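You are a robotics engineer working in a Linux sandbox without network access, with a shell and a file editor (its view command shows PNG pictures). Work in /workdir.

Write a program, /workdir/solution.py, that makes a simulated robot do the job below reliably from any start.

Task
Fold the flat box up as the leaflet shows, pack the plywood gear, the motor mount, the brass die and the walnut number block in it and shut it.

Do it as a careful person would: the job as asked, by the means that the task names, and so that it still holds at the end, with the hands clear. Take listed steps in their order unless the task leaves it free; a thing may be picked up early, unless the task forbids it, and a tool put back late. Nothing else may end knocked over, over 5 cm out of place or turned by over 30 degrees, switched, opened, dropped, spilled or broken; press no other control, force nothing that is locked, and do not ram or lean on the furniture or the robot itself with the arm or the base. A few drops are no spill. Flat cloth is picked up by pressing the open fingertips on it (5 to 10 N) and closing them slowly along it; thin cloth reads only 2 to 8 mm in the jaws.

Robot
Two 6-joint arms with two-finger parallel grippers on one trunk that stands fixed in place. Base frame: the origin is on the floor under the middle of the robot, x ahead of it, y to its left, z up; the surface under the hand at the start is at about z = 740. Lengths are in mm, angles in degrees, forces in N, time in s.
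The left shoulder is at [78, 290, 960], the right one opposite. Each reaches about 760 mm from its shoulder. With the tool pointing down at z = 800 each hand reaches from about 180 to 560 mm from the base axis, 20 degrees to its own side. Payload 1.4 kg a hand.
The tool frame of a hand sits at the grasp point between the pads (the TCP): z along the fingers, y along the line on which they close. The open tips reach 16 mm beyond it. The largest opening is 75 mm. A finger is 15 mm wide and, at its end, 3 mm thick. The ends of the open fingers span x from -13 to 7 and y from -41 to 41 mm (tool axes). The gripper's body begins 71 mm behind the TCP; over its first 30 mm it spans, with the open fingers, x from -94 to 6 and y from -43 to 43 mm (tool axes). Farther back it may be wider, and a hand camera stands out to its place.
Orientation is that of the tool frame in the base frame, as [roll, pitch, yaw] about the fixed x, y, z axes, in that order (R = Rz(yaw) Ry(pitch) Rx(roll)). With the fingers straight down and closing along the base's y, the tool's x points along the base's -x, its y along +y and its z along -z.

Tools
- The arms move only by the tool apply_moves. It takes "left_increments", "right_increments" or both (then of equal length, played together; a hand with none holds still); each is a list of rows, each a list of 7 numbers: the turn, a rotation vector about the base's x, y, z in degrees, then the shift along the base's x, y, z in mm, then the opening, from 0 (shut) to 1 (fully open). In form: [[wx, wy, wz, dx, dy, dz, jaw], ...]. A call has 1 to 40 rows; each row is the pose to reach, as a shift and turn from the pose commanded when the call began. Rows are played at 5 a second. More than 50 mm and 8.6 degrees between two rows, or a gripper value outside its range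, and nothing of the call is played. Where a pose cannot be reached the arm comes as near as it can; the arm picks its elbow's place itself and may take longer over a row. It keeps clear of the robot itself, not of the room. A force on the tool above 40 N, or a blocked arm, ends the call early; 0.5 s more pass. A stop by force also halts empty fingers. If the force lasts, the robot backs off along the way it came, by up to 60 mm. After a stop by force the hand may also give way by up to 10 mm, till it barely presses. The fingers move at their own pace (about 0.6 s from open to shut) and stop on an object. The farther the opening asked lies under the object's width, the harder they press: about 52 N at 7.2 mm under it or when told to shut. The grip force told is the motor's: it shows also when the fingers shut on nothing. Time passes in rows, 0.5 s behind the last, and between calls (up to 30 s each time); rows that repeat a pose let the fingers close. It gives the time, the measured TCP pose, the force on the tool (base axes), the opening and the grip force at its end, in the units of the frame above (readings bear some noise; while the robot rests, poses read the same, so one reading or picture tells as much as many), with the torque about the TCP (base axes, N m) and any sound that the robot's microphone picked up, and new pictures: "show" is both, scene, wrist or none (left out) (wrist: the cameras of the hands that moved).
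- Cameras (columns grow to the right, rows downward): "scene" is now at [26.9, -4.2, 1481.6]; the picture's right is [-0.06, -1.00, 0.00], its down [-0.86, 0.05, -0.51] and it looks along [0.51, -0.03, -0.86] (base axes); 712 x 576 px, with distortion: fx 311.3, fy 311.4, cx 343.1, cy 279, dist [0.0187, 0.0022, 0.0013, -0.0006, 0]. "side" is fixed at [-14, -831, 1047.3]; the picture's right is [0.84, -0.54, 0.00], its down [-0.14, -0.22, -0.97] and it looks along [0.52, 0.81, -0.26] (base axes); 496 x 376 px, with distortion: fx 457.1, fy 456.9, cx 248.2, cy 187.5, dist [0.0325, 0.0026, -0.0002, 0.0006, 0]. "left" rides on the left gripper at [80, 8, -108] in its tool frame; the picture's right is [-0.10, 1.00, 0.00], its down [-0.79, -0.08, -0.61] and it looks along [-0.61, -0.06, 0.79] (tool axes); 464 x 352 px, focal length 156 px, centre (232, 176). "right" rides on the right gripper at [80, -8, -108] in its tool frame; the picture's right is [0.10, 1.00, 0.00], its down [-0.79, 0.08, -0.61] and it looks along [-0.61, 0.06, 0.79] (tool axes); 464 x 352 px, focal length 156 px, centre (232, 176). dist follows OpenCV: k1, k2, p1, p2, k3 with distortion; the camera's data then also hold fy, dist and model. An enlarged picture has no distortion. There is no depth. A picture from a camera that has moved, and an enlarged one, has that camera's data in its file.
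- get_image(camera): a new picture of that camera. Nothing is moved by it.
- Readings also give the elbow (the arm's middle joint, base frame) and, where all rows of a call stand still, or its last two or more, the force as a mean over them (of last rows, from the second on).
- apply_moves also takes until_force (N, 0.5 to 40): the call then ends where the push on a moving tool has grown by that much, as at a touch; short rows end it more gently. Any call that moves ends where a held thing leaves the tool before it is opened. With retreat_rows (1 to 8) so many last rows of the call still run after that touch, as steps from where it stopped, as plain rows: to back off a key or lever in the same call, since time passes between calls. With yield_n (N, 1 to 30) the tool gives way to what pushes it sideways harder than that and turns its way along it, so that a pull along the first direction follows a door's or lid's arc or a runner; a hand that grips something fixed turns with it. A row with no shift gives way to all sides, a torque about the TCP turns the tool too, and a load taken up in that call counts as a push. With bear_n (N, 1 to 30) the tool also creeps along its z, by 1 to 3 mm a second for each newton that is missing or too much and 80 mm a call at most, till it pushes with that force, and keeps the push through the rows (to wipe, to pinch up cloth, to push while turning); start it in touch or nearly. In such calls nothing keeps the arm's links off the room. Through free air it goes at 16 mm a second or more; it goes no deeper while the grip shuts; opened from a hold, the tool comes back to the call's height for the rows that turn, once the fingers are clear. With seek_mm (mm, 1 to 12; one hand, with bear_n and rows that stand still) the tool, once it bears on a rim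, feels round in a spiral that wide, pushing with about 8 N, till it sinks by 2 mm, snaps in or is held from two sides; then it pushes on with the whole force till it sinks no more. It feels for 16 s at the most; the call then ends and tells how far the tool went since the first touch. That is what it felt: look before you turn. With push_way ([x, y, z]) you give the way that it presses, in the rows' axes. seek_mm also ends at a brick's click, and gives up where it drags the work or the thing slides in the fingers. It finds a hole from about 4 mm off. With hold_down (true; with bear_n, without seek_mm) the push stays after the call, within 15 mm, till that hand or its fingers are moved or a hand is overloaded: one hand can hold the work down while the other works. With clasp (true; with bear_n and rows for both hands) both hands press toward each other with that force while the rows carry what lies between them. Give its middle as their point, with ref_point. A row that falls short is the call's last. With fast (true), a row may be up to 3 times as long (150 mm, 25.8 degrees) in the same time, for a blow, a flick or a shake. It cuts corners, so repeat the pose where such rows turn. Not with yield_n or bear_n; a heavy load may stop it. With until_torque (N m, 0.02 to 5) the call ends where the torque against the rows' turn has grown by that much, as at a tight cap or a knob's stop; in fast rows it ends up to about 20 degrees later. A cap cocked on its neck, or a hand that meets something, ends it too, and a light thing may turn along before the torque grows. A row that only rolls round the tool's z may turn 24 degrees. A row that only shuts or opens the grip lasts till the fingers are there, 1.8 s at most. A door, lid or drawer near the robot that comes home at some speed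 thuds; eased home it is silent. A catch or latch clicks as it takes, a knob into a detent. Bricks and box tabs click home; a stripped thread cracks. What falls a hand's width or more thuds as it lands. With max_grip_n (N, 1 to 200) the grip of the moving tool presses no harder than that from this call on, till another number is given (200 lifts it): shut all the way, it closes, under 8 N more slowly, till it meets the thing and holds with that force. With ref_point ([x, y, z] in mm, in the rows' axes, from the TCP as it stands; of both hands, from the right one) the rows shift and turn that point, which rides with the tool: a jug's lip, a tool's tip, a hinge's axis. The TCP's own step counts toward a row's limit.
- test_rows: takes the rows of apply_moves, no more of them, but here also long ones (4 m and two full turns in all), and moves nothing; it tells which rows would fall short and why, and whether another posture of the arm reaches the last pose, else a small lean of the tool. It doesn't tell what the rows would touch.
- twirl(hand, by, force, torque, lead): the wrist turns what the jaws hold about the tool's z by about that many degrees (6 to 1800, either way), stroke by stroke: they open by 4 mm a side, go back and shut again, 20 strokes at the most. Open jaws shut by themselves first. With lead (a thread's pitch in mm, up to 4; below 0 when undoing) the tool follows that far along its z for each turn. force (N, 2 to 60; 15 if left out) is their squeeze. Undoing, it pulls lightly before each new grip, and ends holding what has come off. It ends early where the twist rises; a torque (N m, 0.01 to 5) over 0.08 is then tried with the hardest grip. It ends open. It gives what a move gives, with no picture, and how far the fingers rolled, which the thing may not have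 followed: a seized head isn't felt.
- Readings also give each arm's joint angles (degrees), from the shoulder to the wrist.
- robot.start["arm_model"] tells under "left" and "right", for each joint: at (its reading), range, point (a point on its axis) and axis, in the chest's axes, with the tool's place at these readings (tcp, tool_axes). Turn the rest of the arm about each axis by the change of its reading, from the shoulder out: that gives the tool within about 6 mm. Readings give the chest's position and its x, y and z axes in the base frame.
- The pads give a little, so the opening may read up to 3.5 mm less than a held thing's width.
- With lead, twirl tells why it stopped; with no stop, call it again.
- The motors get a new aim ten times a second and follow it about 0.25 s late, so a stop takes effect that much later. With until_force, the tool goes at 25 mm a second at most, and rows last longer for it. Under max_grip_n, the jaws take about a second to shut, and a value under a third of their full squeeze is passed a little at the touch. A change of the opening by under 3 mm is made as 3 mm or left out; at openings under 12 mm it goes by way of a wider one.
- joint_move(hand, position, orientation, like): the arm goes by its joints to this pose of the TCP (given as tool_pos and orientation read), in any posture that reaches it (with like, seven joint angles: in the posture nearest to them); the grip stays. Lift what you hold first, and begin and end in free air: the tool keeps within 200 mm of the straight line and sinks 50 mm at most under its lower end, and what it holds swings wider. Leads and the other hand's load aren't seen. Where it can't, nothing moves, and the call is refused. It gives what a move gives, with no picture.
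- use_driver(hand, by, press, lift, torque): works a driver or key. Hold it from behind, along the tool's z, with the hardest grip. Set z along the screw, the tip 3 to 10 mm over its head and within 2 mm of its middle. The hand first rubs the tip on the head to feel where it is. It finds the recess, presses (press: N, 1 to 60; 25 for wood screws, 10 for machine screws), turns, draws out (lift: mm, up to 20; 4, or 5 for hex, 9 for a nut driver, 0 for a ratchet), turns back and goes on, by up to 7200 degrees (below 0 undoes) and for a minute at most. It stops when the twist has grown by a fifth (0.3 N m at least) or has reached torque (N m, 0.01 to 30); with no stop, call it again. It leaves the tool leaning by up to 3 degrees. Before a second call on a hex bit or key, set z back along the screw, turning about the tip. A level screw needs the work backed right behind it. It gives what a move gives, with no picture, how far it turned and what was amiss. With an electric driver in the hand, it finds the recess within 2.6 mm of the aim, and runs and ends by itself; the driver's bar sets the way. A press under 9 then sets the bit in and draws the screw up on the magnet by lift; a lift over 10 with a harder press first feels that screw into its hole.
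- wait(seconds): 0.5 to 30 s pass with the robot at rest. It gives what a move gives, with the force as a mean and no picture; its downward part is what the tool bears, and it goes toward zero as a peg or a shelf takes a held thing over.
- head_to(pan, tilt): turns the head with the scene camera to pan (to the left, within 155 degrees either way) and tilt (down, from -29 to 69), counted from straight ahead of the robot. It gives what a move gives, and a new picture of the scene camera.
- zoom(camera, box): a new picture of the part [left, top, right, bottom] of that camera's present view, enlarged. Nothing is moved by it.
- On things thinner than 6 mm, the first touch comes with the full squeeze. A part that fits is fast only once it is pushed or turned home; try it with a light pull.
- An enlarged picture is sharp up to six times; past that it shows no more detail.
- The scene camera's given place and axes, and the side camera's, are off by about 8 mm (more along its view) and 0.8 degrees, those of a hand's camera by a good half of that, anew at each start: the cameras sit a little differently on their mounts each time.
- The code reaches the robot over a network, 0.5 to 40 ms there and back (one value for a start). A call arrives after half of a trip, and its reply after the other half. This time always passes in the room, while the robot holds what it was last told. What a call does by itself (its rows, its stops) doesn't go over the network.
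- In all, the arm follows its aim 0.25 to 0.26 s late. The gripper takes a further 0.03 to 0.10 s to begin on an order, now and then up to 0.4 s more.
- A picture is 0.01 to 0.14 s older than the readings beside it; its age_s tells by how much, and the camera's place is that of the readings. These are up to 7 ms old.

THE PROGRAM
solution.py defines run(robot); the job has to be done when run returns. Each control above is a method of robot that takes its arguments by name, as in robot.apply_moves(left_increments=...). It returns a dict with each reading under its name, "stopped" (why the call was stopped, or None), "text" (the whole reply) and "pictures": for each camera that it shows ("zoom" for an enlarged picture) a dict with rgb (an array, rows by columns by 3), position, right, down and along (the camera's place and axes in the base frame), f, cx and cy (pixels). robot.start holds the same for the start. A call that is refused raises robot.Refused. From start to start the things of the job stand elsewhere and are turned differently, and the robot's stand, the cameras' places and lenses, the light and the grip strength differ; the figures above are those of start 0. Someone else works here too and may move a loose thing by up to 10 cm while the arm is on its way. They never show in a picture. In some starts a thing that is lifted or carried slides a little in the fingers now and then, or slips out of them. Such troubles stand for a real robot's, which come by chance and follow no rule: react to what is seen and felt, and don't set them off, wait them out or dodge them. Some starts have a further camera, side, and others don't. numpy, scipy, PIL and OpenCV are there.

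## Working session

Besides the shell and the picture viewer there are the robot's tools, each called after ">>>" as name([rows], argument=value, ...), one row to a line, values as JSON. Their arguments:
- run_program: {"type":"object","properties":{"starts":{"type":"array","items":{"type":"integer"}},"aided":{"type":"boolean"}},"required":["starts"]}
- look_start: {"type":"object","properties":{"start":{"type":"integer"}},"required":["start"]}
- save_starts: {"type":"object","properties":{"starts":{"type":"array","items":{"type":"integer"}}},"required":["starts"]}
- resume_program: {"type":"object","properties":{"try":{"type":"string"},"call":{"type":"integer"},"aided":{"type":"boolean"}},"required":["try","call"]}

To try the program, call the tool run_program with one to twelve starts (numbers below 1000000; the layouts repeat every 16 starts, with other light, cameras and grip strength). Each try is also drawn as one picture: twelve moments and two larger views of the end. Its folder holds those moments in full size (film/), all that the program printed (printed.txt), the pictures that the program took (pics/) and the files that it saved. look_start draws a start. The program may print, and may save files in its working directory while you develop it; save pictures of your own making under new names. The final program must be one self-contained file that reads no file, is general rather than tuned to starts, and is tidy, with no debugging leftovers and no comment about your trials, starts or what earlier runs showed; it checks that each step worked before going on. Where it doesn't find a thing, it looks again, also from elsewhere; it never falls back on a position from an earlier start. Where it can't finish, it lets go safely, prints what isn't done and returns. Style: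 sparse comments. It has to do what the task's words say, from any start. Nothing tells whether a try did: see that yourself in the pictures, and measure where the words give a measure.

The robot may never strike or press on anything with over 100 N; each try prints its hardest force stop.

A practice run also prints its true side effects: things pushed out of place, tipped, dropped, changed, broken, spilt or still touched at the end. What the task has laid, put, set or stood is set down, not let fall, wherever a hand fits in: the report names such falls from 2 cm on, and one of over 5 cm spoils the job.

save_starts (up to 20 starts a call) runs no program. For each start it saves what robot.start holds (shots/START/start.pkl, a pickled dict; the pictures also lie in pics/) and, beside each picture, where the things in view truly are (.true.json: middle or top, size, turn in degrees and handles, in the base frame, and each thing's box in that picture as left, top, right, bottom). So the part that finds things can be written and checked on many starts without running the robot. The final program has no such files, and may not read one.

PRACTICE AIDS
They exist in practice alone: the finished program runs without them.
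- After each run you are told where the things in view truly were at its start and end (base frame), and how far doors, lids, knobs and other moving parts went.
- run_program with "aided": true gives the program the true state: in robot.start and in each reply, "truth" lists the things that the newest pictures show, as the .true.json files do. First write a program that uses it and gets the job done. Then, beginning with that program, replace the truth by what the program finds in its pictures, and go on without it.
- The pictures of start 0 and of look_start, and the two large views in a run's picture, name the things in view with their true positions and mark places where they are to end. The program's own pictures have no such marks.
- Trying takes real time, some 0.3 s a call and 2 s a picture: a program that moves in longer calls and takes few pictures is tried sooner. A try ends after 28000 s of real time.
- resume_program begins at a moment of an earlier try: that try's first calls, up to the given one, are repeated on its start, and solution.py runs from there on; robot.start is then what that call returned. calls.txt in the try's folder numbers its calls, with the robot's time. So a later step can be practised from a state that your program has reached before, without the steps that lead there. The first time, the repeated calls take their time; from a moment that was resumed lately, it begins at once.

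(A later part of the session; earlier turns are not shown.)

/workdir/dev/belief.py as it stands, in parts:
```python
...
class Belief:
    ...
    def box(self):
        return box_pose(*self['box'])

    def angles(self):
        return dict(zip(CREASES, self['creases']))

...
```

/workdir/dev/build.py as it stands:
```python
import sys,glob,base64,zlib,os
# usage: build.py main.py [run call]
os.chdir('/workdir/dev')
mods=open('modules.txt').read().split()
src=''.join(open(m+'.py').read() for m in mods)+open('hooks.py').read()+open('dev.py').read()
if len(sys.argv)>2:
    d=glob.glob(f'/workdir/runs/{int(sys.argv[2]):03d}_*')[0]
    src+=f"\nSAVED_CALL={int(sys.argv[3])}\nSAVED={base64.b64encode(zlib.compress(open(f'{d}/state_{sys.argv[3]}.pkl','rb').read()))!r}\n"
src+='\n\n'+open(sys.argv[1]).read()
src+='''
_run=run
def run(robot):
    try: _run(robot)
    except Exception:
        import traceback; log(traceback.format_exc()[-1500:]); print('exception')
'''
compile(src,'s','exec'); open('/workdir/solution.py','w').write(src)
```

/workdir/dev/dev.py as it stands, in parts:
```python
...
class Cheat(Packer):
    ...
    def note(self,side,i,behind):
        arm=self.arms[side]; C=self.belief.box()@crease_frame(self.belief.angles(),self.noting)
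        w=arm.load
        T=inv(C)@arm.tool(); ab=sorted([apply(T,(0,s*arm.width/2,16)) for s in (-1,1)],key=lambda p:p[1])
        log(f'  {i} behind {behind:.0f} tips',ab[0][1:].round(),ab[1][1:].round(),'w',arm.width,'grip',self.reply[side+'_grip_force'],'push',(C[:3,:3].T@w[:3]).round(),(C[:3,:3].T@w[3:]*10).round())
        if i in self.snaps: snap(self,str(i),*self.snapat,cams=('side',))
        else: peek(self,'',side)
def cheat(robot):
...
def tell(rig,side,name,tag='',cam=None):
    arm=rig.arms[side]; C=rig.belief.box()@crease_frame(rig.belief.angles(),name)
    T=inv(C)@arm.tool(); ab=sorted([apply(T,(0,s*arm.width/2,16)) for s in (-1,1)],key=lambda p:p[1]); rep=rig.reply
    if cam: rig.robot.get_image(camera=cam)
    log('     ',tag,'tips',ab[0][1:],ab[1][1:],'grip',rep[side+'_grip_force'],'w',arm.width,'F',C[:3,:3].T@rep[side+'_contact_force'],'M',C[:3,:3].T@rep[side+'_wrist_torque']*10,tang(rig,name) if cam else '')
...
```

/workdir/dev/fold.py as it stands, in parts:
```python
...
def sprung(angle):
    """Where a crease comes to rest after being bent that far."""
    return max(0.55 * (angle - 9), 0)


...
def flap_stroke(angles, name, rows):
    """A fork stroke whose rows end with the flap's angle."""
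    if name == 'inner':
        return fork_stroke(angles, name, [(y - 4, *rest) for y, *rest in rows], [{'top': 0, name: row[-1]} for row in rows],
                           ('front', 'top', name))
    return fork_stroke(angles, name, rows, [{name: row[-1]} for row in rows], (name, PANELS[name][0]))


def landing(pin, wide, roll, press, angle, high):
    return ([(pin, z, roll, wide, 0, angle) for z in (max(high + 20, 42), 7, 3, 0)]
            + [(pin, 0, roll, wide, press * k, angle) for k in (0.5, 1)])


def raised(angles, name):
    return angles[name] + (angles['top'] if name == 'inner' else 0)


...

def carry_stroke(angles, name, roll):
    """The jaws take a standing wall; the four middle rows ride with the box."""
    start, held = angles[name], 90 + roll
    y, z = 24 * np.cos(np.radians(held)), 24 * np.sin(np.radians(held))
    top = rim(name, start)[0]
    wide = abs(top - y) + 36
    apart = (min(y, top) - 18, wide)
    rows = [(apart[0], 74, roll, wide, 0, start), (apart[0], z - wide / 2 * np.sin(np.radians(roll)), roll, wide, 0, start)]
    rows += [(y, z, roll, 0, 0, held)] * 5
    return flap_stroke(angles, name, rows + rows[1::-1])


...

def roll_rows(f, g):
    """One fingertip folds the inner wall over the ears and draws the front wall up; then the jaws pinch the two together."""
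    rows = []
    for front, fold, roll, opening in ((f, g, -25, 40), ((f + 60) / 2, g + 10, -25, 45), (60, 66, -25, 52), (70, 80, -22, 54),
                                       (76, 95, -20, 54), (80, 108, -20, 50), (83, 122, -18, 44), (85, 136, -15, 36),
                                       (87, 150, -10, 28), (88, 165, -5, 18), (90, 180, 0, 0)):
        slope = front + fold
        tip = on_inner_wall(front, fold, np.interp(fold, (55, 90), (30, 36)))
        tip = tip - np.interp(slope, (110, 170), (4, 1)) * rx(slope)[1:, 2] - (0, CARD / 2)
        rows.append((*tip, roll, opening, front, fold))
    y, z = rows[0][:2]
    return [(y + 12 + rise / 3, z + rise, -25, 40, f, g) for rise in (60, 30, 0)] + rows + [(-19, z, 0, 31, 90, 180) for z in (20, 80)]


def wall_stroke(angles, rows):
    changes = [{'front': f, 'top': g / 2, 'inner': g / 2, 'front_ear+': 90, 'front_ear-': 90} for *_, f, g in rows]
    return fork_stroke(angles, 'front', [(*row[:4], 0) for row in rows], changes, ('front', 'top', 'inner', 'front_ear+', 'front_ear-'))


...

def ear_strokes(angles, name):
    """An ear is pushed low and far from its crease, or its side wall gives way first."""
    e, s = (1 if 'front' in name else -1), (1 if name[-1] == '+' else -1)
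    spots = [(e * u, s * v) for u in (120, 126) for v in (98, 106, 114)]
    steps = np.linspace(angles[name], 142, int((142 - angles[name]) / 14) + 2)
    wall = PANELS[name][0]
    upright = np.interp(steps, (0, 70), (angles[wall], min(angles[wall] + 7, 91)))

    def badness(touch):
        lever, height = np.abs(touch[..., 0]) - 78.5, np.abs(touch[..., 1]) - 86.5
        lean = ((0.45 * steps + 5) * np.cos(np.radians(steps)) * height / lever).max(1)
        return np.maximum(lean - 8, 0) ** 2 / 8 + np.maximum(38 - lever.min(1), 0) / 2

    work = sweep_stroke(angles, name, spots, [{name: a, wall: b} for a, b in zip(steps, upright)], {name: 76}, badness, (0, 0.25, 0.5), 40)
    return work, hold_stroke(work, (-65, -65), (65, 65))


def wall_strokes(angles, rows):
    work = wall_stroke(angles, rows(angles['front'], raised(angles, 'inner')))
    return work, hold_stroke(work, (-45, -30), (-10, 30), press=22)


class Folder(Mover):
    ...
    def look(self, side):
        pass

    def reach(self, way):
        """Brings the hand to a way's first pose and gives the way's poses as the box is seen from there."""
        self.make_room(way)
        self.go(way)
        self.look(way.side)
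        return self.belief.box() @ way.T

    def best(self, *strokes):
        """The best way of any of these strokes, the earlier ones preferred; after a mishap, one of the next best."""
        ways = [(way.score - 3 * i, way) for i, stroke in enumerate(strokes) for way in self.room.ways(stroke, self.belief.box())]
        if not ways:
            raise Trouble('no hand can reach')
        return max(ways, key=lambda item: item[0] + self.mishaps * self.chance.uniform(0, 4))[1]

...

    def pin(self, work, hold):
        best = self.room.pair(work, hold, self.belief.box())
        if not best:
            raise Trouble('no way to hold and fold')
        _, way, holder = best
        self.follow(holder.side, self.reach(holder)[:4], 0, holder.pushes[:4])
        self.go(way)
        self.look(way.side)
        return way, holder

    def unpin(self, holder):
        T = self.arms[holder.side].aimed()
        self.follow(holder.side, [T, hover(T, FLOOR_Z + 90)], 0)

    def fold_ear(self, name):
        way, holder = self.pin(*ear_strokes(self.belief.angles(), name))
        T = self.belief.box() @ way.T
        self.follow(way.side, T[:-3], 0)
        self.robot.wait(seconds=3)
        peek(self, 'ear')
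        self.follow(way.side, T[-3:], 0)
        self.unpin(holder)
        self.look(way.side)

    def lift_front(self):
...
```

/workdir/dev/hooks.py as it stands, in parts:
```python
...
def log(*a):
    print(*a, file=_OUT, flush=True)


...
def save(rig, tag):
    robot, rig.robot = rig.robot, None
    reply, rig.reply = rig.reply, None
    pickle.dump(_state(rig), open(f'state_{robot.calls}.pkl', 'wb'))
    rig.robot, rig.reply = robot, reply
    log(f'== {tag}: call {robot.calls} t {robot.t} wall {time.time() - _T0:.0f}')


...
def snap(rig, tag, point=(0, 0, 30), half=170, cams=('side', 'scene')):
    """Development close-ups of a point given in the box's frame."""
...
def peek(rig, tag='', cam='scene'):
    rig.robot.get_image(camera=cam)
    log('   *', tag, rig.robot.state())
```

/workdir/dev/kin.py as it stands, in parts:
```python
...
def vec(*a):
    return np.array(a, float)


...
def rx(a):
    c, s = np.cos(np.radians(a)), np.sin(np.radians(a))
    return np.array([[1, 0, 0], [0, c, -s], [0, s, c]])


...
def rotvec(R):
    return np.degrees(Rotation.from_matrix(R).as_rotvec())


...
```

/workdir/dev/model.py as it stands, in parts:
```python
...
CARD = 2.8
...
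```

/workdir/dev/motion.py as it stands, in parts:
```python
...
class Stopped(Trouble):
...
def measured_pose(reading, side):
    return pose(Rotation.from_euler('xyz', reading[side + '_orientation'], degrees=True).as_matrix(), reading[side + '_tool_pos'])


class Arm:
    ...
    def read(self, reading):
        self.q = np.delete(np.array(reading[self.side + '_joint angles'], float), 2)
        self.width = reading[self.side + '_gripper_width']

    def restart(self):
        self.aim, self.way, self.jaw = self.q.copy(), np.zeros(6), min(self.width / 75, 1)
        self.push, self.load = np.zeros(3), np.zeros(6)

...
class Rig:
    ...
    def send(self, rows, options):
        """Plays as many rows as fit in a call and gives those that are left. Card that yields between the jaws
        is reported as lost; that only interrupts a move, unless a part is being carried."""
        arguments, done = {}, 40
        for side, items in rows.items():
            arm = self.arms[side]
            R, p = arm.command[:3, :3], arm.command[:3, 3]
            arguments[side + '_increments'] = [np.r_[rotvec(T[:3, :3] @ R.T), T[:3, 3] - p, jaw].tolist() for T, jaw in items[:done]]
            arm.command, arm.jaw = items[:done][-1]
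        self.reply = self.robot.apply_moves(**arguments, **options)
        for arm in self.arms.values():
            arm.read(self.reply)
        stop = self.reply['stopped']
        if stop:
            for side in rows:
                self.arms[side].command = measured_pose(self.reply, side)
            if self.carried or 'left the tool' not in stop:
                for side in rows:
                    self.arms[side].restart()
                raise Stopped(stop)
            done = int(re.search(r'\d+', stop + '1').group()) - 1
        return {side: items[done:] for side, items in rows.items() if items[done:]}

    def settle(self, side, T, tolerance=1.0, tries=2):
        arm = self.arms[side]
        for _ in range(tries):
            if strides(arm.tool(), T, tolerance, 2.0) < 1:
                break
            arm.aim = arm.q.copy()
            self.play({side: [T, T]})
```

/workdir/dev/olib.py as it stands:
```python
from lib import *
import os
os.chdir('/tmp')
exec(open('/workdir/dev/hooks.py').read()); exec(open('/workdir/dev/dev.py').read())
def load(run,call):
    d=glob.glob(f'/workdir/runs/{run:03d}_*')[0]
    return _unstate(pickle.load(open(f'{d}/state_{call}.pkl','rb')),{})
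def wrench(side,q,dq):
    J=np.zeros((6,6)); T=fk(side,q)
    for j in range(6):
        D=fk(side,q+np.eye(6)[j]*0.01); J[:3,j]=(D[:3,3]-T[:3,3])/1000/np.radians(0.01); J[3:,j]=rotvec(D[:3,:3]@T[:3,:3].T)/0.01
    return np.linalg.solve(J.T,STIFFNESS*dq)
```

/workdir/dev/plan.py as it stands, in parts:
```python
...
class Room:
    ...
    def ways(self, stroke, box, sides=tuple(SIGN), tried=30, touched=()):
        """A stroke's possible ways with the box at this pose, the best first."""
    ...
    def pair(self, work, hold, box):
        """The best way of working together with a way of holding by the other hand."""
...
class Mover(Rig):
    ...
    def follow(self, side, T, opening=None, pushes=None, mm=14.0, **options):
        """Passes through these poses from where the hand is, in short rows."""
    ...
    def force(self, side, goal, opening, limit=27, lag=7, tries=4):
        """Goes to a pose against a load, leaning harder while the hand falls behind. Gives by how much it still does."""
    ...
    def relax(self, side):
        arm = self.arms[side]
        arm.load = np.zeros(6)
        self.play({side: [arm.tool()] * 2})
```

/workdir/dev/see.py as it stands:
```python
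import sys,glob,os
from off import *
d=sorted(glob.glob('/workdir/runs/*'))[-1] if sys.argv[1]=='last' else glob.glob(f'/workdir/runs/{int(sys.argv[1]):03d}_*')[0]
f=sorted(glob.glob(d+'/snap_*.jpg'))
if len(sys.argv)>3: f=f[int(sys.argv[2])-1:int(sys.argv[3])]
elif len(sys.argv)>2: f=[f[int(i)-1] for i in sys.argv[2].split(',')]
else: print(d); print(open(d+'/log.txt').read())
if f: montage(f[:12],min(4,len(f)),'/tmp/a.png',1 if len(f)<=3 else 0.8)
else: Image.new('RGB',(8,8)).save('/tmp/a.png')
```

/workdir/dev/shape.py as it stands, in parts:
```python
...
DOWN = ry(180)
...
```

```bash
cd /workdir; ls; ls runs | tail -8; cat runs/045_start14/log.txt | tail -60; ls runs/045_start14
```

```text
dev
pics
runs
shots
solution.py
start0
038_start14
039_start14
040_start14
041_start14
042_start14
043_start14
044_start14
045_start14
   look 531.5 box 395,-82,741 81 t0 front=27.5 inner=39.8 back_ear-=77.8 front_ear-=75.0 side-=78.2 back_ear+=76.2 front_ear+=74.3 side+=75.2 top=6.1
   look 537.1 box 395,-82,741 81 t0 
   look 541.8 box 395,-82,741 81 t0 
left 7.6 [-48.7  -4.8  17.7] [-18.8 -18.8 -88.6]
  3 behind 2 tips [65. 59.] [101.  42.] w 40.1 grip 0.0 push [-0. -0. -0.] [0. 0. 0.]
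   *  box 395,-82,741 81 t0 
       holder [-1.4, -0.2, 25.1]
  4 behind 7 tips [46. 71.] [88. 53.] w 45.9 grip 0.1 push [-1. -2.  0.] [0. 0. 0.]
   *  box 395,-82,741 81 t0 front=40.9 inner=43.5 top=6.9
       holder [-0.9, 0.0, 24.5]
  5 behind 3 tips [14. 83.] [61. 61.] w 52.7 grip 0.0 push [-0. -2. -0.] [0. 0. 0.]
   *  box 395,-82,741 81 t0 front=55.8 inner=55.9 front_ear-=78.7 side-=76.5 front_ear+=77.3 side+=74.3 top=10.6
       holder [-1.2, 1.0, 24.3]
  6 behind 6 tips [-13.  81.] [36. 60.] w 52.7 grip 0.0 push [-0. -2. -1.] [0. 0. 0.]
   *  box 395,-82,741 81 t0 front=71.2 inner=60.4 front_ear-=84.0 front_ear+=83.3 top=11.6
       holder [-1.1, 0.0, 24.2]
  7 behind 7 tips [-28.  70.] [22. 51.] w 53.0 grip 0.4 push [ 1. -0. -4.] [0. 0. 0.]
   *  box 395,-82,741 81 t0 front=81.0 inner=69.2 front_ear-=87.0 front_ear+=87.5 top=13.3
       holder [-1.6, 0.2, 23.8]
  8 behind 12 tips [-38.  62.] [ 9. 43.] w 50.3 grip 2.1 push [ 1.  5. -7.] [0. 0. 0.]
   *  box 395,-82,741 81 t0 front=90.7 inner=73.8 front_ear-=97.2 side-=77.5 front_ear+=102.4 side+=76.8 top=12.2
       holder [-1.0, 0.0, 25.4]
  9 behind 13 tips [-38.  55.] [ 5. 39.] w 45.2 grip 3.5 push [  2.   7. -12.] [0. 0. 0.]
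   *  box 395,-82,741 81 t0 front=92.0 inner=79.9 front_ear-=99.2 side-=79.1 front_ear+=104.9 side+=79.4
       holder [-0.3, 0.2, 23.8]
  10 behind 12 tips [-34.  47.] [ 2. 35.] w 38.1 grip 10.8 push [  5.   4. -19.] [0. 0. 0.]
   *  box 395,-83,741 81 t0 inner=91.7 front_ear-=97.2 side-=80.8 front_ear+=103.1 side+=82.1 top=9.3
       holder [-0.1, 1.0, 24.6]
   >> 345 stopped in row 1 (left hand): the held thing left the tool; the commanded pose is now the measured one
  11 behind 34 tips [-0.  2.] [28. -0.] w 28.2 grip 2.3 push [-6.  5.  5.] [0. 0. 0.]
   *  box 389,-56,741 83 t0 front=90.0 inner=122.7 back_ear-=61.9 front_ear-=89.6 side-=86.8 front_ear+=89.6 side+=86.8 top=32.3
       holder [-0.7, 1.3, 1.8]
== pinched: call 349 t 569.9 wall 242
  13 behind 0 tips [15. 16.] [23. 17.] w 8.8 grip 54.5 push [0. 0. 0.] [0. 0. 0.]
   [1] 13 side: box 388,-57,748 82 t5 back=4.7 inner=123.6 top=55.4
  13 behind 8 tips [14. 11.] [22. 11.] w 8.5 grip 55.1 push [0. 0. 0.] [0. 0. 0.]
   [2] 13 side: box 388,-58,745 82 t3 back=2.7 inner=121.5 top=57.9
  13 behind 16 tips [11.  3.] [20.  3.] w 8.8 grip 55.6 push [0. 0. 0.] [0. 0. 0.]
   [3] 13 side: box 387,-62,741 82 t0 back=0.1 side-=87.7 side+=87.7
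  13 behind 24 tips [12.  2.] [20.  3.] w 8.8 grip 55.0 push [0. 0. 0.] [0. 0. 0.]
   [4] 13 side: box 387,-62,741 82 t0 
   look 579.9 box 388,-62,741 82 t0 front=51.6 inner=71.1 front_ear-=83.0 side-=84.4 front_ear+=80.9 side+=81.8 top=30.8
   [5] end side: box 388,-62,741 82 t0 
   [6] end left: box 388,-62,741 82 t0 
== front: call 364 t 579.9 wall 266
calls.txt
film
film.png
log.txt
pics
printed.txt
snap_001.jpg
snap_002.jpg
snap_003.jpg
snap_004.jpg
snap_005.jpg
snap_006.jpg
solution.py
state_349.pkl
state_364.pkl
```

```bash
cd /workdir/dev; python3 - <<'E'
s=open('motion.py').read()
old=s[s.index("        stop = self.reply['stopped']"):s.index("    def settle(")]
new='''        stop = self.reply['stopped']
        if not stop:
            return {side: items[done:] for side, items in rows.items() if items[done:]}
        wanted = {side: rows.get(side) or [(arm.command, arm.jaw)] for side, arm in self.arms.items()}
        for side, arm in self.arms.items():
            arm.command = measured_pose(self.reply, side)
        if self.carried or 'left the tool' not in stop:
            for arm in self.arms.values():
                arm.restart()
            raise Stopped(stop)
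        done, count = int(re.search(r'\\d+', stop + '1').group()) - 1, max(map(len, wanted.values()))
        return {side: (items + items[-1:] * count)[min(done, count - 1):count] for side, items in wanted.items()}

'''
open('motion.py','w').write(s.replace(old,new))
s=open('fold.py').read()
old=s[s.index("def roll_rows"):s.index("def wall_stroke(")]
new='''def roll_rows(f, g):
    """One fingertip draws the front wall up, folds the inner wall over the ears and wipes down it; then the jaws pinch the two."""
    rows = []
    for front, fold, distance, roll, opening in (
            (f, g, 24, -25, 40), ((f + 60) / 2, g + 8, 22, -25, 45), (62, 64, 21, -25, 48), (76, 74, 21, -22, 50),
            (88, 84, 22, -18, 50), (90, 96, 24, -12, 50), (90, 108, 26, -6, 48), (90, 120, 28, 0, 42), (90, 132, 30, 3, 34),
            (90, 144, 33, 5, 29), (90, 155, 37, 5, 25), (90, 165, 41, 5, 20), (90, 173, 44, 4, 14), (90, 180, 46, 2, 8)):
        top, slope = max(fold - 80, 0.15 * fold), front + fold
        tip = sum(length * rx(angle)[1:, 1] for length, angle in ((51, front), (7, front + top), (distance, slope)))
        tip = tip - np.interp(slope, (110, 170), (4, 1.4)) * rx(slope)[1:, 2] - (0, CARD / 2)
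        rows.append((*tip, roll, opening, front, fold))
    y, z = rows[0][:2]
    return [(y + 12 + rise / 3, z + rise, -25, 40, f, g) for rise in (60, 30, 0)] + rows + [(-19, z, 0, 31, 90, 180) for z in (20, 80)]


'''
open('fold.py','w').write(s.replace(old,new))
E
cat > e7.py <<'E'
def run(robot):
    rig=cheat(robot); rig.look('right')
    way,holder=rig.pin(*wall_strokes(rig.belief.angles(),roll_rows))
    T=rig.belief.box()@way.T; s=way.side; log(s,way.score,holder.T[2][:3,3],rotvec(way.T[-1][:3,:3]@DOWN))
    rig.noting='front'; rig.snaps=(7,9,11,12,13,14,15,16); rig.snapat=((90,0,35),110)
    rig.follow(s,T[:3],way.opening[:3])
    rows=roll_rows(rig.belief['front'],raised(rig.belief.angles(),'inner'))
    for i in range(3,len(T)-2):
        b=rig.force(s,T[i],way.opening[i],limit=24,lag=4,tries=5); log(np.array(rows[i])); rig.note(s,i,b)
        if b>25: break
    save(rig,'pinched')
    rig.relax(s)
    rig.follow(s,T[-2:],way.opening[-2:])
    rig.unpin(holder); rig.look(s)
    snap(rig,'end',*rig.snapat,cams=('side',s))
    save(rig,'front')
E
cat > t2.py <<'E'
from olib import *
rig=load(44,307)
for r in roll_rows(27.5,46): print(np.array(r))
w,h=wall_strokes(rig.belief.angles(),roll_rows); print(len(w.T),len(h.T))
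b=rig.room.pair(w,h,rig.belief.box()); print(b and (b[0],b[1].side))
E
cat lib.py; python3 t2.py && python3 build.py e7.py 44 307
```

```text
import sys; sys.path.insert(0,'/workdir/dev')
from off import *
for _f in open('/workdir/dev/modules.txt').read().split():
    exec(compile(open(f'/workdir/dev/{_f}.py').read(),_f+'.py','exec'))
np.set_printoptions(precision=2,suppress=True,linewidth=200)
def overlay(view,poses,k=2,gain=1.4,found=True):
    im=cv2.resize(np.clip(view.rgb*gain,0,255).astype(np.uint8),None,fx=k,fy=k,interpolation=cv2.INTER_CUBIC)
    for n,T in poses.items():
        c=outline(n,CARD/2)
        for a,b in zip(c,np.roll(c,-1,0)):
            X=apply(inv(view.T)@T,np.linspace(a,b,8)); X=X[X[:,2]>20]
            if len(X)>1: cv2.polylines(im,[np.int32(((view.pixels(X)+.5)*k-.5)*16)],False,(255,0,0),1,cv2.LINE_AA,4)
    if found:
      for n,(rim,nor,seen) in getattr(view,'found',{}).items():
        for s in seen: cv2.circle(im,tuple(np.int32(((s+.5)*k-.5)*16)),24,(0,255,0),-1,cv2.LINE_AA,4)
    return im
[ 93.7 108.  -25.   40.   27.5  46. ]
[ 83.7  78.  -25.   40.   27.5  46. ]
[ 73.7  48.  -25.   40.   27.5  46. ]
[ 61.7  48.  -25.   40.   27.5  46. ]
[ 42.2  61.7 -25.   45.   43.8  54. ]
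[ 16.5  69.2 -25.   48.   62.   64. ]
[ -4.4  67.5 -22.   50.   76.   74. ]
[-21.1  60.9 -18.   50.   88.   84. ]
[-25.9  55.2 -12.   50.   90.   96. ]
[-28.4  49.1  -6.   48.   90.  108. ]
[-29.4  42.2   0.   42.   90.  120. ]
[-28.7  34.9   3.   34.   90.  132. ]
[-26.8  26.8   5.   29.   90.  144. ]
[-23.7  18.5   5.   25.   90.  155. ]
[-18.9  11.    5.   20.   90.  165. ]
[-13.7   5.7   4.   14.   90.  173. ]
[ -8.3   2.4   2.    8.   90.  180. ]
[-19  20   0  31  90 180]
[-19  80   0  31  90 180]
32 236
(np.float64(1.2981921330898611), 'left')
```

>>> resume_program(try="044_start14", call=307, aided=true)

```text
start 14: the program ran to its end; ended at 577 s after 56 calls; force stops 1, the hardest at 40 N; side effects: parts box is still touched; parts box front is still touched; parts box inner is still touched; picture: runs/046_start14/film.png
truly, at the start (base frame, mm): flat box middle [325.0, -154.0, 741.0], turned 123.0 degrees; plywood gear middle [702.0, 155.0, 749.0], turned 101.0 degrees; flat box inside top [324.0, -155.0, 743.0], turned 123.0 degrees; motor mount middle [558.0, -33.0, 748.0], turned 109.0 degrees; brass die middle [504.0, 60.0, 748.0], turned 18.0 degrees; walnut number block middle [713.0, -9.0, 749.0], turned 27.0 degrees; flat box right side middle [264.0, -60.0, 741.0], turned to -0.0 degrees (shut 90.0, open 0.0); flat box back wall middle [236.0, -213.0, 741.0], turned to -0.0 degrees (shut 90.0, open 0.0); flat box front wall middle [415.0, -96.0, 741.0], turned to -0.0 degrees (shut 90.0, open 0.0); flat box right back ear middle [175.0, -119.0, 741.0], turned to 0.0 degrees (shut 90.0, open 0.0); flat box right front ear middle [354.0, -2.0, 741.0], turned to -0.0 degrees (shut 90.0, open 0.0); flat box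 left side middle [387.0, -248.0, 741.0], turned to 0.0 degrees (shut 90.0, open 0.0); flat box wall top middle [439.0, -80.0, 741.0], turned to -0.0 degrees (shut 90.0, open 0.0); flat box inner wall middle [463.0, -64.0, 741.0], turned to -0.0 degrees (shut 90.0, open 0.0); flat box left back ear middle [297.0, -306.0, 741.0], turned to 0.0 degrees (shut 90.0, open 0.0); flat box left front ear middle [477.0, -189.0, 741.0], turned to -0.0 degrees (shut 90.0, open 0.0)
truly, at the end (base frame, mm): flat box middle [395.0, -83.0, 741.0], turned 171.0 degrees; plywood gear middle [701.0, 121.0, 765.0], turned 148.0 degrees; flat box inside top [395.0, -84.0, 743.0], turned 171.0 degrees; motor mount middle [596.0, -128.0, 748.0], turned 90.0 degrees; brass die middle [614.0, 34.0, 748.0], turned 0.0 degrees; walnut number block middle [684.0, -36.0, 749.0], turned 27.0 degrees; flat box front wall middle [408.0, -2.0, 767.0], turned to 90.3 degrees (shut 90.0, open 0.0); flat box inner wall middle [406.0, -15.0, 774.0], turned to 122.8 degrees (shut 90.0, open 0.0); flat box wall top middle [408.0, -5.0, 795.0], turned to 38.2 degrees (shut 90.0, open 0.0); flat box right front ear middle [350.0, 4.0, 768.0], turned to 89.9 degrees (shut 90.0, open 0.0); flat box back wall middle [379.0, -189.0, 742.0], turned to 0.2 degrees (shut 90.0, open 0.0); flat box left back ear middle [441.0, -175.0, 768.0], turned to 77.7 degrees (shut 90.0, open 0.0); flat box left front ear middle [465.0, -14.0, 768.0], turned to 89.9 degrees (shut 90.0, open 0.0); flat box right back ear middle [323.0, -157.0, 768.0], turned to 76.1 degrees (shut 90.0, open 0.0); flat box left side middle [482.0, -96.0, 767.0], turned to 87.2 degrees (shut 90.0, open 0.0); flat box right side middle [309.0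, -69.0, 767.0], turned to 87.2 degrees (shut 90.0, open 0.0)
truly, parts that move: flat box right side turns from 90 (shut) to 0 (open) degrees: -0 at the start, -0 to 87.2 on the way, 87.2 at the end; flat box back wall turns from 90 (shut) to 0 (open) degrees: -0 at the start, -0 to 0.2 on the way, 0.2 at the end; flat box front wall turns from 90 (shut) to 0 (open) degrees: -0 at the start, -0 to 92.6 on the way, 90.3 at the end; flat box right back ear turns from 90 (shut) to 0 (open) degrees: 0 at the start, 0 to 76.2 on the way, 76.1 at the end; flat box right front ear turns from 90 (shut) to 0 (open) degrees: -0 at the start, -0 to 110.5 on the way, 89.9 at the end; flat box left side turns from 90 (shut) to 0 (open) degrees: 0 at the start, 0 to 87.2 on the way, 87.2 at the end; flat box wall top turns from 90 (shut) to 0 (open) degrees: -0 at the start, -0 to 38.2 on the way, 38.2 at the end; flat box inner wall turns from 90 (shut) to 0 (open) degrees: -0 at the start, -0 to 122.8 on the way, 122.8 at the end
exception
```

```bash
cd /workdir/dev; python3 see.py last
```

```text
/workdir/runs/046_start14
   look 531.5 box 395,-82,741 81 t0 front=27.5 inner=39.8 back_ear-=77.8 front_ear-=75.0 side-=78.2 back_ear+=76.2 front_ear+=74.3 side+=75.2 top=6.1
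   look 536.9 box 395,-82,741 81 t0 
   look 541.7 box 395,-82,741 81 t0 
left 5.729048470690691 [-48.7  -4.8  17.7] [-18.8 -18.8 -88.6]
[ 61.7  48.  -25.   40.   27.5  45.9]
  3 behind 3 tips [65. 53.] [101.  36.] w 40.1 grip 0.0 push [ 0. -0. -0.] [0. 0. 0.]
   *  box 395,-82,741 81 t0 
[ 42.2  61.7 -25.   45.   43.8  53.9]
  4 behind 4 tips [46. 64.] [88. 46.] w 45.9 grip 0.1 push [-1. -2.  0.] [0. 0. 0.]
   *  box 395,-82,741 81 t0 front=40.2 inner=45.2 top=7.3
[ 16.5  69.2 -25.   48.   62.   64. ]
  5 behind 3 tips [18. 75.] [62. 55.] w 48.6 grip 0.0 push [-1. -2. -0.] [0. 0. 0.]
   *  box 395,-82,741 81 t0 front=57.9 inner=52.5 front_ear-=79.5 side-=76.5 front_ear+=78.2 side+=74.3 top=9.8
[ -4.4  67.5 -22.   50.   76.   74. ]
  6 behind 5 tips [-7. 74.] [38. 55.] w 49.0 grip 0.1 push [-0. -1. -3.] [0. 0. 0.]
   *  box 395,-83,741 81 t0 front=72.1 inner=62.9 front_ear-=84.3 front_ear+=83.6 top=11.7
[-21.1  60.9 -18.   50.   88.   84. ]
  7 behind 1 tips [-20.  65.] [27. 50.] w 49.0 grip 0.1 push [-0. -1. -3.] [0. 0. 0.]
   [1] 7 side: box 395,-83,741 81 t0 front=80.9 inner=72.2 front_ear-=86.9 front_ear+=92.4 top=14.6
[-25.9  55.2 -12.   50.   90.   96. ]
  8 behind 7 tips [-30.  63.] [18. 52.] w 49.0 grip 0.7 push [-0.  2. -4.] [0. 0. 0.]
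   *  box 395,-83,741 81 t0 front=89.5 inner=71.3 front_ear-=97.0 front_ear+=104.1 side+=75.7
[-28.4  49.1  -6.   48.   90.  108. ]
  9 behind 6 tips [-32.  58.] [17. 52.] w 49.0 grip 0.5 push [  1.   2. -11.] [0. 0. 0.]
   [2] 9 side: box 395,-83,741 81 t0 front=92.6 inner=74.4 front_ear-=101.8 side-=78.4 front_ear+=109.3 side+=78.1
[-29.4  42.2   0.   42.   90.  120. ]
  10 behind 6 tips [-32.  52.] [10. 51.] w 41.8 grip 0.0 push [  4.   2. -22.] [0. 0. 0.]
   *  box 395,-83,741 81 t0 inner=76.2 front_ear-=102.7 side-=79.9 front_ear+=110.5 side+=80.4 top=17.4
[-28.7  34.9   3.   34.   90.  132. ]
  11 behind 9 tips [-31.  47.] [ 3. 48.] w 33.7 grip 0.0 push [  5.   1. -23.] [0. 0. 0.]
   [3] 11 side: box 395,-83,741 81 t0 inner=82.1 side-=81.9 side+=83.6 top=18.3
[-26.8  26.8   5.   29.   90.  144. ]
  12 behind 13 tips [-30.  43.] [-0. 46.] w 29.2 grip 4.0 push [  7.  -0. -23.] [0. 0. 0.]
   [4] 12 side: box 395,-83,741 81 t0 front=91.1 inner=92.7 front_ear-=98.5 side-=83.6 front_ear+=106.5 side+=86.5 top=16.4
   >> 363 stopped in row 1 (left hand): the force on the tool passed its limit at 40 N (the readings are from after the stop); the commanded pose is now the measured one
Traceback (most recent call last):
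  File "solution.py", line 1605, in run
    try: _run(robot)
         ~~~~^^^^^^^
  File "solution.py", line 1594, in run
    b=rig.force(s,T[i],way.opening[i],limit=24,lag=4,tries=5); log(np.array(rows[i])); rig.note(s,i,b)
  File "solution.py", line 1004, in force
    self.follow(side, goal, opening, mm=10)
    ~~~~~~~~~~~^^^^^^^^^^^^^^^^^^^^^^^^^^^^
  File "solution.py", line 999, in follow
    self.play({side: path}, {side: np.clip(jaws, 0, 1)}, {side: forces}, **options)
    ~~~~~~~~~^^^^^^^^^^^^^^^^^^^^^^^^^^^^^^^^^^^^^^^^^^^^^^^^^^^^^^^^^^^^^^^^^^^^^^
  File "solution.py", line 746, in play
    steps = self.send(self.short_rows(steps), options)
  File "solution.py", line 783, in send
    raise Stopped(stop)
<run_path>.Stopped: stopped in row 1 (left hand): the force on the tool passed its limit at 40 N (the readings are from after the stop); the commanded pose is now the measured one
```

View /tmp/a.png

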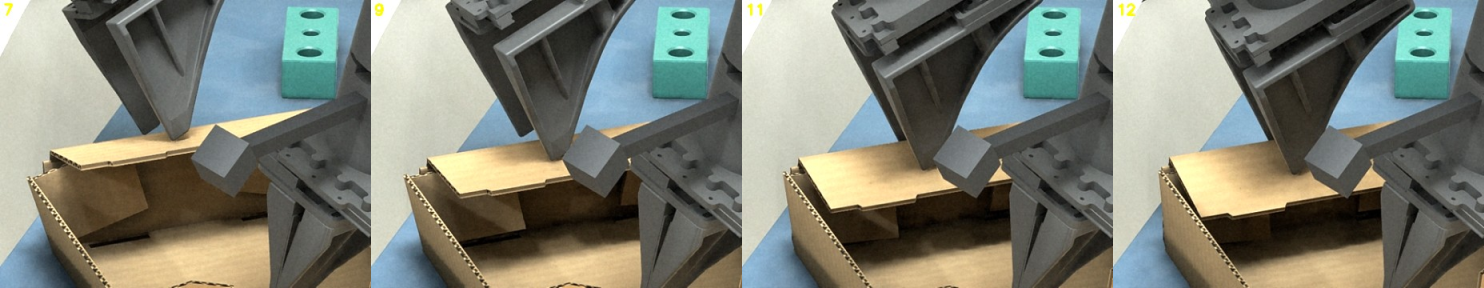

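```bash
cd /workdir/dev; python3 - <<'E'
s=open('fold.py').read()
new='''def press_stroke(angles, name, most=166):
    """One finger pins the card well inside a standing wall while the other lays the wall nearly flat toward it."""
    start, pin = angles[name], -54
    rows = landing(pin, 75, 0, 20, start, 50) + [(pin, 0, roll, 75, 20, start + roll / 3) for roll in (9, 18)]
    for angle in (105, 120, 135, 148, 158, most, most):
        y, z = (rx(angle) @ vec(0, np.interp(angle, (120, 166), (27, 33)), -CARD / 2))[1:] - (pin, CARD / 2)
        rows.append((pin, 0, np.degrees(np.arctan2(z, y)), np.hypot(y, z), 20, angle))
    rows += [(pin, 0, 26, 42, 20, 135), (pin, 0, 24, 66, 14, 100), (pin, 0, 14, 75, 6, 95), (pin, 8, 10, 75, 0, 95), (pin, 66, 10, 75, 0, 95)]
    return flap_stroke(angles, name, rows)


def carry_stroke('''
s=s.replace('def carry_stroke(',new,1)
open('fold.py','w').write(s)
E
cat > e9.py <<'E'
def run(robot):
    rig=cheat(robot); rig.look('right')
    for name,most in (('side-',160),('side+',168)):
        way=rig.best(press_stroke(rig.belief.angles(),name,most))
        s,T=way.side,rig.reach(way); log(s,way.score)
        rig.follow(s,T[:8],way.opening[:8],way.pushes[:8]); tell(rig,s,name,'a',s)
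        for i in range(8,15):
            rig.follow(s,T[i],way.opening[i],way.pushes[i]); tell(rig,s,name,str(i)); peek(rig)
        rig.robot.wait(seconds=6); snap(rig,'held',(0,0,20),150,cams=('side',))
        rig.follow(s,T[-5:],way.opening[-5:],way.pushes[-5:]); rig.look(s)
    save(rig,'sides')
E
cat > t2.py <<'E'
from olib import *
rig=load(31,211); print(rig.belief.angles(), rig.belief['box'])
for n in ('side+','side-'):
    st=press_stroke(rig.belief.angles(),n); w=rig.room.ways(st,rig.belief.box()); print(n,len(st.T),[(x.side,round(x.score,1)) for x in w[:5]],len(w))
rig=load(42,226)
for n in ('side+','side-'):
    st=press_stroke(rig.belief.angles(),n); w=rig.room.ways(st,rig.belief.box()); print(n,len(st.T),[(x.side,round(x.score,1)) for x in w[:5]],len(w))
E
python3 t2.py && python3 build.py e9.py 42 226
```

```text
{'front': np.float64(0.1), 'top': np.float64(-0.1), 'inner': np.float64(-0.0), 'back': np.float64(0.0), 'lid': np.float64(-0.0), 'flap': np.float64(0.0), 'side+': np.float64(72.4), 'front_ear+': np.float64(0.3), 'back_ear+': np.float64(0.2), 'wing+': np.float64(0.0), 'side-': np.float64(72.6), 'front_ear-': np.float64(-0.0), 'back_ear-': np.float64(0.0), 'wing-': np.float64(0.3)} [396.2 -91.8  78.2]
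side+ 34 [('right', np.float64(13.4)), ('right', np.float64(12.8)), ('right', np.float64(11.9)), ('right', np.float64(11.7)), ('right', np.float64(11.3))] 14
side- 34 [('right', np.float64(14.3)), ('right', np.float64(13.4)), ('right', np.float64(12.1)), ('right', np.float64(11.5)), ('right', np.float64(11.3))] 16
side+ 38 [('right', np.float64(13.3)), ('right', np.float64(12.7)), ('right', np.float64(11.8)), ('right', np.float64(11.6)), ('right', np.float64(11.3))] 15
side- 38 [('right', np.float64(14.2)), ('right', np.float64(13.3)), ('right', np.float64(12.1)), ('right', np.float64(11.4)), ('right', np.float64(11.3))] 17
```

>>> resume_program(try="042_start14", call=226, aided=true)

```text
start 14: the program ran to its end; ended at 406 s after 46 calls; force stops 0; side effects: none; picture: runs/047_start14/film.png
truly, at the start (base frame, mm): flat box middle [325.0, -154.0, 741.0], turned 123.0 degrees; plywood gear middle [702.0, 155.0, 749.0], turned 101.0 degrees; flat box inside top [324.0, -155.0, 743.0], turned 123.0 degrees; motor mount middle [558.0, -33.0, 748.0], turned 109.0 degrees; brass die middle [504.0, 60.0, 748.0], turned 18.0 degrees; walnut number block middle [713.0, -9.0, 749.0], turned 27.0 degrees; flat box right side middle [264.0, -60.0, 741.0], turned to -0.0 degrees (shut 90.0, open 0.0); flat box back wall middle [236.0, -213.0, 741.0], turned to -0.0 degrees (shut 90.0, open 0.0); flat box front wall middle [415.0, -96.0, 741.0], turned to -0.0 degrees (shut 90.0, open 0.0); flat box right back ear middle [175.0, -119.0, 741.0], turned to 0.0 degrees (shut 90.0, open 0.0); flat box right front ear middle [354.0, -2.0, 741.0], turned to -0.0 degrees (shut 90.0, open 0.0); flat box left side middle [387.0, -248.0, 741.0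], turned to 0.0 degrees (shut 90.0, open 0.0); flat box wall top middle [439.0, -80.0, 741.0], turned to -0.0 degrees (shut 90.0, open 0.0); flat box inner wall middle [463.0, -64.0, 741.0], turned to -0.0 degrees (shut 90.0, open 0.0); flat box left back ear middle [297.0, -306.0, 741.0], turned to 0.0 degrees (shut 90.0, open 0.0); flat box left front ear middle [477.0, -189.0, 741.0], turned to -0.0 degrees (shut 90.0, open 0.0)
truly, at the end (base frame, mm): flat box middle [396.0, -92.0, 741.0], turned 169.0 degrees; plywood gear middle [701.0, 121.0, 765.0], turned 148.0 degrees; flat box inside top [395.0, -94.0, 743.0], turned 169.0 degrees; motor mount middle [596.0, -128.0, 748.0], turned 90.0 degrees; brass die middle [614.0, 34.0, 748.0], turned 0.0 degrees; walnut number block middle [684.0, -36.0, 749.0], turned 27.0 degrees; flat box right side middle [307.0, -75.0, 767.0], turned to 81.7 degrees (shut 90.0, open 0.0); flat box right back ear middle [287.0, -180.0, 767.0], turned to -1.3 degrees (shut 90.0, open 0.0); flat box back wall middle [376.0, -197.0, 742.0], turned to 0.0 degrees (shut 90.0, open 0.0); flat box left front ear middle [503.0, -3.0, 767.0], turned to 0.1 degrees (shut 90.0, open 0.0); carriage middle [594.0, 162.0, 754.0], turned -124.0 degrees; flat box right front ear middle [326.0, 30.0, 767.0], turned to -1.2 degrees (shut 90.0, open 0.0); flat box left side middle [483.0, -108.0, 767.0], turned to 84.3 degrees (shut 90.0, open 0.0); flat box left back ear middle [463.0, -213.0, 767.0], turned to 0.1 degrees (shut 90.0, open 0.0); flat box right lid wing middle [257.0, -282.0, 742.0], turned to 0.1 degrees (shut 90.0, open 0.0); flat box front wall middle [415.0, 13.0, 742.0], turned to 0.3 degrees (shut 90.0, open 0.0)
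truly, parts that move: flat box right side turns from 90 (shut) to 0 (open) degrees: -0 at the start, -0 to 135.2 on the way, 81.7 at the end; flat box back wall turns from 90 (shut) to 0 (open) degrees: -0 at the start, -0 to 0.2 on the way, 0 at the end; flat box front wall turns from 90 (shut) to 0 (open) degrees: -0 at the start, -0 to 0.3 on the way, 0.3 at the end; flat box right back ear turns from 90 (shut) to 0 (open) degrees: 0 at the start, -2 to 0 on the way, -1.3 at the end; flat box right front ear turns from 90 (shut) to 0 (open) degrees: -0 at the start, -2 to -0 on the way, -1.2 at the end; flat box left side turns from 90 (shut) to 0 (open) degrees: 0 at the start, 0 to 138.7 on the way, 84.3 at the end; flat box wall top turns from 90 (shut) to 0 (open) degrees: -0 at the start, -0 to -0 on the way, -0 at the end; flat box inner wall turns from 90 (shut) to 0 (open) degrees: -0 at the start, -0 to -0 on the way, -0 at the end
```

```bash
cd /workdir/dev; python3 see.py last
```

```text
/workdir/runs/047_start14
   look 363.8 box 394,-90,741 80 t0 side-=84.5 side+=81.4
   look 365.2 box 394,-90,741 80 t0 
right 14.210256850137391
      a tips [-56.3  -0. ] [14.9 22.1] grip 0.0 w 74.5 F [-1.2  1.8 17.3] M [-5.9 -0.6  0.7] 84.5
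      8 tips [-56.7  -0.4] [-8.4 24. ] grip 0.0 w 54.1 F [-1.   3.  17.7] M [-4.1 -0.1  0.9] 
   *  box 395,-90,741 80 t0 side-=111.5
      9 tips [-55.4  -0.2] [-13.5  22.4] grip 0.1 w 47.6 F [-0.6  2.  17.6] M [-3.2 -0.3  0.7] 
   *  box 395,-90,741 80 t0 side-=119.1
      10 tips [-53.1   0.4] [-19.4  20.2] grip 0.1 w 39.1 F [-0.7  2.6 15.7] M [-2.3 -0.1  1. ] 
   *  box 395,-90,741 80 t0 side-=131.7
      11 tips [-51.7  -0.3] [-22.4  16.4] grip 2.6 w 33.7 F [ 1.7 -1.8 22.8] M [0.3 1.2 0.1] 
   *  box 393,-90,741 79 t0 back_ear-=-3.2 front_ear-=-3.2 side-=136.5
      12 tips [-45.8  -0.9] [-21.   12.5] grip 4.2 w 28.2 F [ 0.1 -0.9 18. ] M [ 2.7  0.1 -0.2] 
   *  box 393,-90,741 79 t0 back_ear-=-8.1 front_ear-=-8.1 side-=138.5
      13 tips [-45.6  -0.5] [-20.7  12.6] grip 4.0 w 28.2 F [ 0.2 -1.6 18.2] M [ 2.7  0.1 -0.4] 
   *  box 393,-90,741 79 t0 
      14 tips [-45.9  -0.6] [-20.9  12.5] grip 3.7 w 28.2 F [ 0.3 -2.1 18.6] M [2.9 0.1 0.5] 
   *  box 393,-90,741 79 t0 
   [1] held side: box 393,-90,741 79 t0 
   look 384.3 box 392,-90,741 79 t0 back_ear-=0.1 front_ear-=0.1 side-=84.5
   look 386.2 box 392,-90,741 79 t0 
right 13.51607901533146
      a tips [-53.5  -0.2] [17.6 22.1] grip 0.1 w 74.5 F [ 1.2  3.3 18.9] M [-6.6 -0.9 -0.4] 81.3
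      8 tips [-50.4   0.4] [-3. 25.] grip 0.1 w 53.4 F [-0.2  3.  15.4] M [-3.2 -0.2  0.4] 
   *  box 391,-89,741 79 t0 side+=107.2
      9 tips [-49.4   0.3] [-8.2 23.5] grip 0.1 w 47.3 F [-1.1  2.7 13.7] M [-3.5  0.3  0.4] 
   *  box 391,-89,741 79 t0 side+=113.9
      10 tips [-47.2   0.2] [-13.3  21. ] grip 0.0 w 39.8 F [ 0.1  2.9 12.8] M [-2.6 -0.2 -0.1] 
   *  box 392,-89,741 79 t0 side+=121.1
      11 tips [-45.7   1.4] [-17.7  18. ] grip 0.3 w 32.6 F [ 4.  -0.5 10.2] M [ 0.7 -1.   1. ] 
   *  box 393,-90,741 79 t0 side+=128.3
      12 tips [-42.4   1.7] [-17.6  15.1] grip 2.2 w 28.2 F [ 3.5 -1.3 11. ] M [ 1.6 -0.7  0.5] 
   *  box 393,-90,741 79 t0 back_ear+=-1.3 front_ear+=-1.3 side+=135.0
      13 tips [-35.4   0.9] [-13.3   9.6] grip 3.2 w 23.8 F [ 2.5 -0.5 13.9] M [ 1.6 -0.4  0.6] 
   *  box 393,-90,741 79 t0 
      14 tips [-35.    0.8] [-12.8   9.5] grip 2.4 w 23.8 F [ 1.9 -0.8 14.7] M [ 1.7 -0.3  0.4] 
   *  box 393,-90,741 79 t0 
   [2] held side: box 393,-90,741 79 t0 
   look 406.4 box 396,-92,741 79 t0 side+=81.7
== sides: call 272 t 406.4 wall 107
```

```bash
cd /workdir/dev; python3 - <<'E'
s=open('fold.py').read()
a=s.index('def press_stroke'); b=s.index('def carry_stroke(')
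open('old/press.py','w').write(s[a:b])
s=s[:a]+s[b:]
s=s.replace("def ear_strokes(angles, name):","def ear_strokes(angles, name, most=155):")
s=s.replace("steps = np.linspace(angles[name], 142, int((142 - angles[name]) / 14) + 2)","steps = np.linspace(angles[name], most, int((most - angles[name]) / 14) + 2)")
s=s.replace("{name: 76}, badness","{name: sprung(most) + 3}, badness")
s=s.replace('''    def pin(self, work, hold):''','''    def straighten(self, name):
        """A wall that has been pushed outward stays leaning; a pinch sets it upright again."""
        way = self.best(carry_stroke(self.belief.angles(), name, 1))
        self.follow(way.side, self.reach(way), way.opening)
        self.look(way.side)

    def pin(self, work, hold):''')
s=s.replace("self.robot.wait(seconds=3)\n        peek","self.robot.wait(seconds=5)\n        peek")
open('fold.py','w').write(s)
E
cat > e8.py <<'E'
def run(robot):
    rig=cheat(robot); rig.look('right')
    for name in ('back_ear-','back_ear+','front_ear+','front_ear-'): rig.fold_ear(name)
    save(rig,'ears')
    for name in ('side+','side-'): rig.straighten(name)
    save(rig,'straight')
    rig.lift_front(); save(rig,'lifted')
    front(rig)
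def front(rig):
    way,holder=rig.pin(*wall_strokes(rig.belief.angles(),roll_rows))
    T=rig.belief.box()@way.T; s=way.side; log(s,way.score,holder.T[2][:3,3],rotvec(way.T[-1][:3,:3]@DOWN))
    rig.noting='front'; rig.snaps=(7,9,11,12,13,14,15,16); rig.snapat=((90,0,35),110)
    rig.follow(s,T[:3],way.opening[:3])
    rows=roll_rows(rig.belief['front'],raised(rig.belief.angles(),'inner'))
    for i in range(3,len(T)-2):
        b=rig.force(s,T[i],way.opening[i],limit=18,lag=4,tries=3); log(np.array(rows[i])); rig.note(s,i,b)
        if b>25: break
    save(rig,'pinched')
    rig.relax(s)
    rig.follow(s,T[-2:],way.opening[-2:])
    rig.unpin(holder); rig.look(s)
    snap(rig,'end',*rig.snapat,cams=('side',s))
    save(rig,'front')
E
cat > t2.py <<'E'
from olib import *
rig=load(44,249); print(rig.belief.angles(), rig.belief['box'])
A=rig.belief.angles()
for n in ('back_ear-','back_ear+','front_ear+','front_ear-'):
    w,h=ear_strokes(A,n); b=rig.room.pair(w,h,rig.belief.box()); print(n,len(w.T),len(h.T),b and (b[0],b[1].side)); A[n]=85
for n in ('side+','side-'):
    st=carry_stroke(A,n,1); w=rig.room.ways(st,rig.belief.box()); print(n,len(st.T),[(x.side,round(x.score,1)) for x in w[:5]],len(w))
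E
python3 t2.py && python3 build.py e8.py 44 249
```

```text
{'front': np.float64(-0.6), 'top': np.float64(5.3), 'inner': np.float64(39.6), 'back': np.float64(-0.0), 'lid': np.float64(0.0), 'flap': np.float64(0.0), 'side+': np.float64(81.4), 'front_ear+': np.float64(-0.7), 'back_ear+': np.float64(-0.7), 'wing+': np.float64(0.0), 'side-': np.float64(84.4), 'front_ear-': np.float64(0.1), 'back_ear-': np.float64(0.1), 'wing-': np.float64(0.3)} [397.2 -84.8  80.2]
back_ear- 440 442 (np.float64(28.985218968730273), 'right')
back_ear+ 393 396 (np.float64(30.78982784656801), 'right')
front_ear+ 412 345 (np.float64(30.73751043588736), 'left')
front_ear- 357 311 (np.float64(21.708273128695538), 'left')
side+ 36 [('right', np.float64(16.0)), ('right', np.float64(15.3)), ('right', np.float64(15.3)), ('right', np.float64(14.6)), ('left', np.float64(14.4))] 34
side- 38 [('right', np.float64(12.5)), ('right', np.float64(11.4)), ('right', np.float64(10.6)), ('right', np.float64(10.4)), ('right', np.float64(9.9))] 15
```

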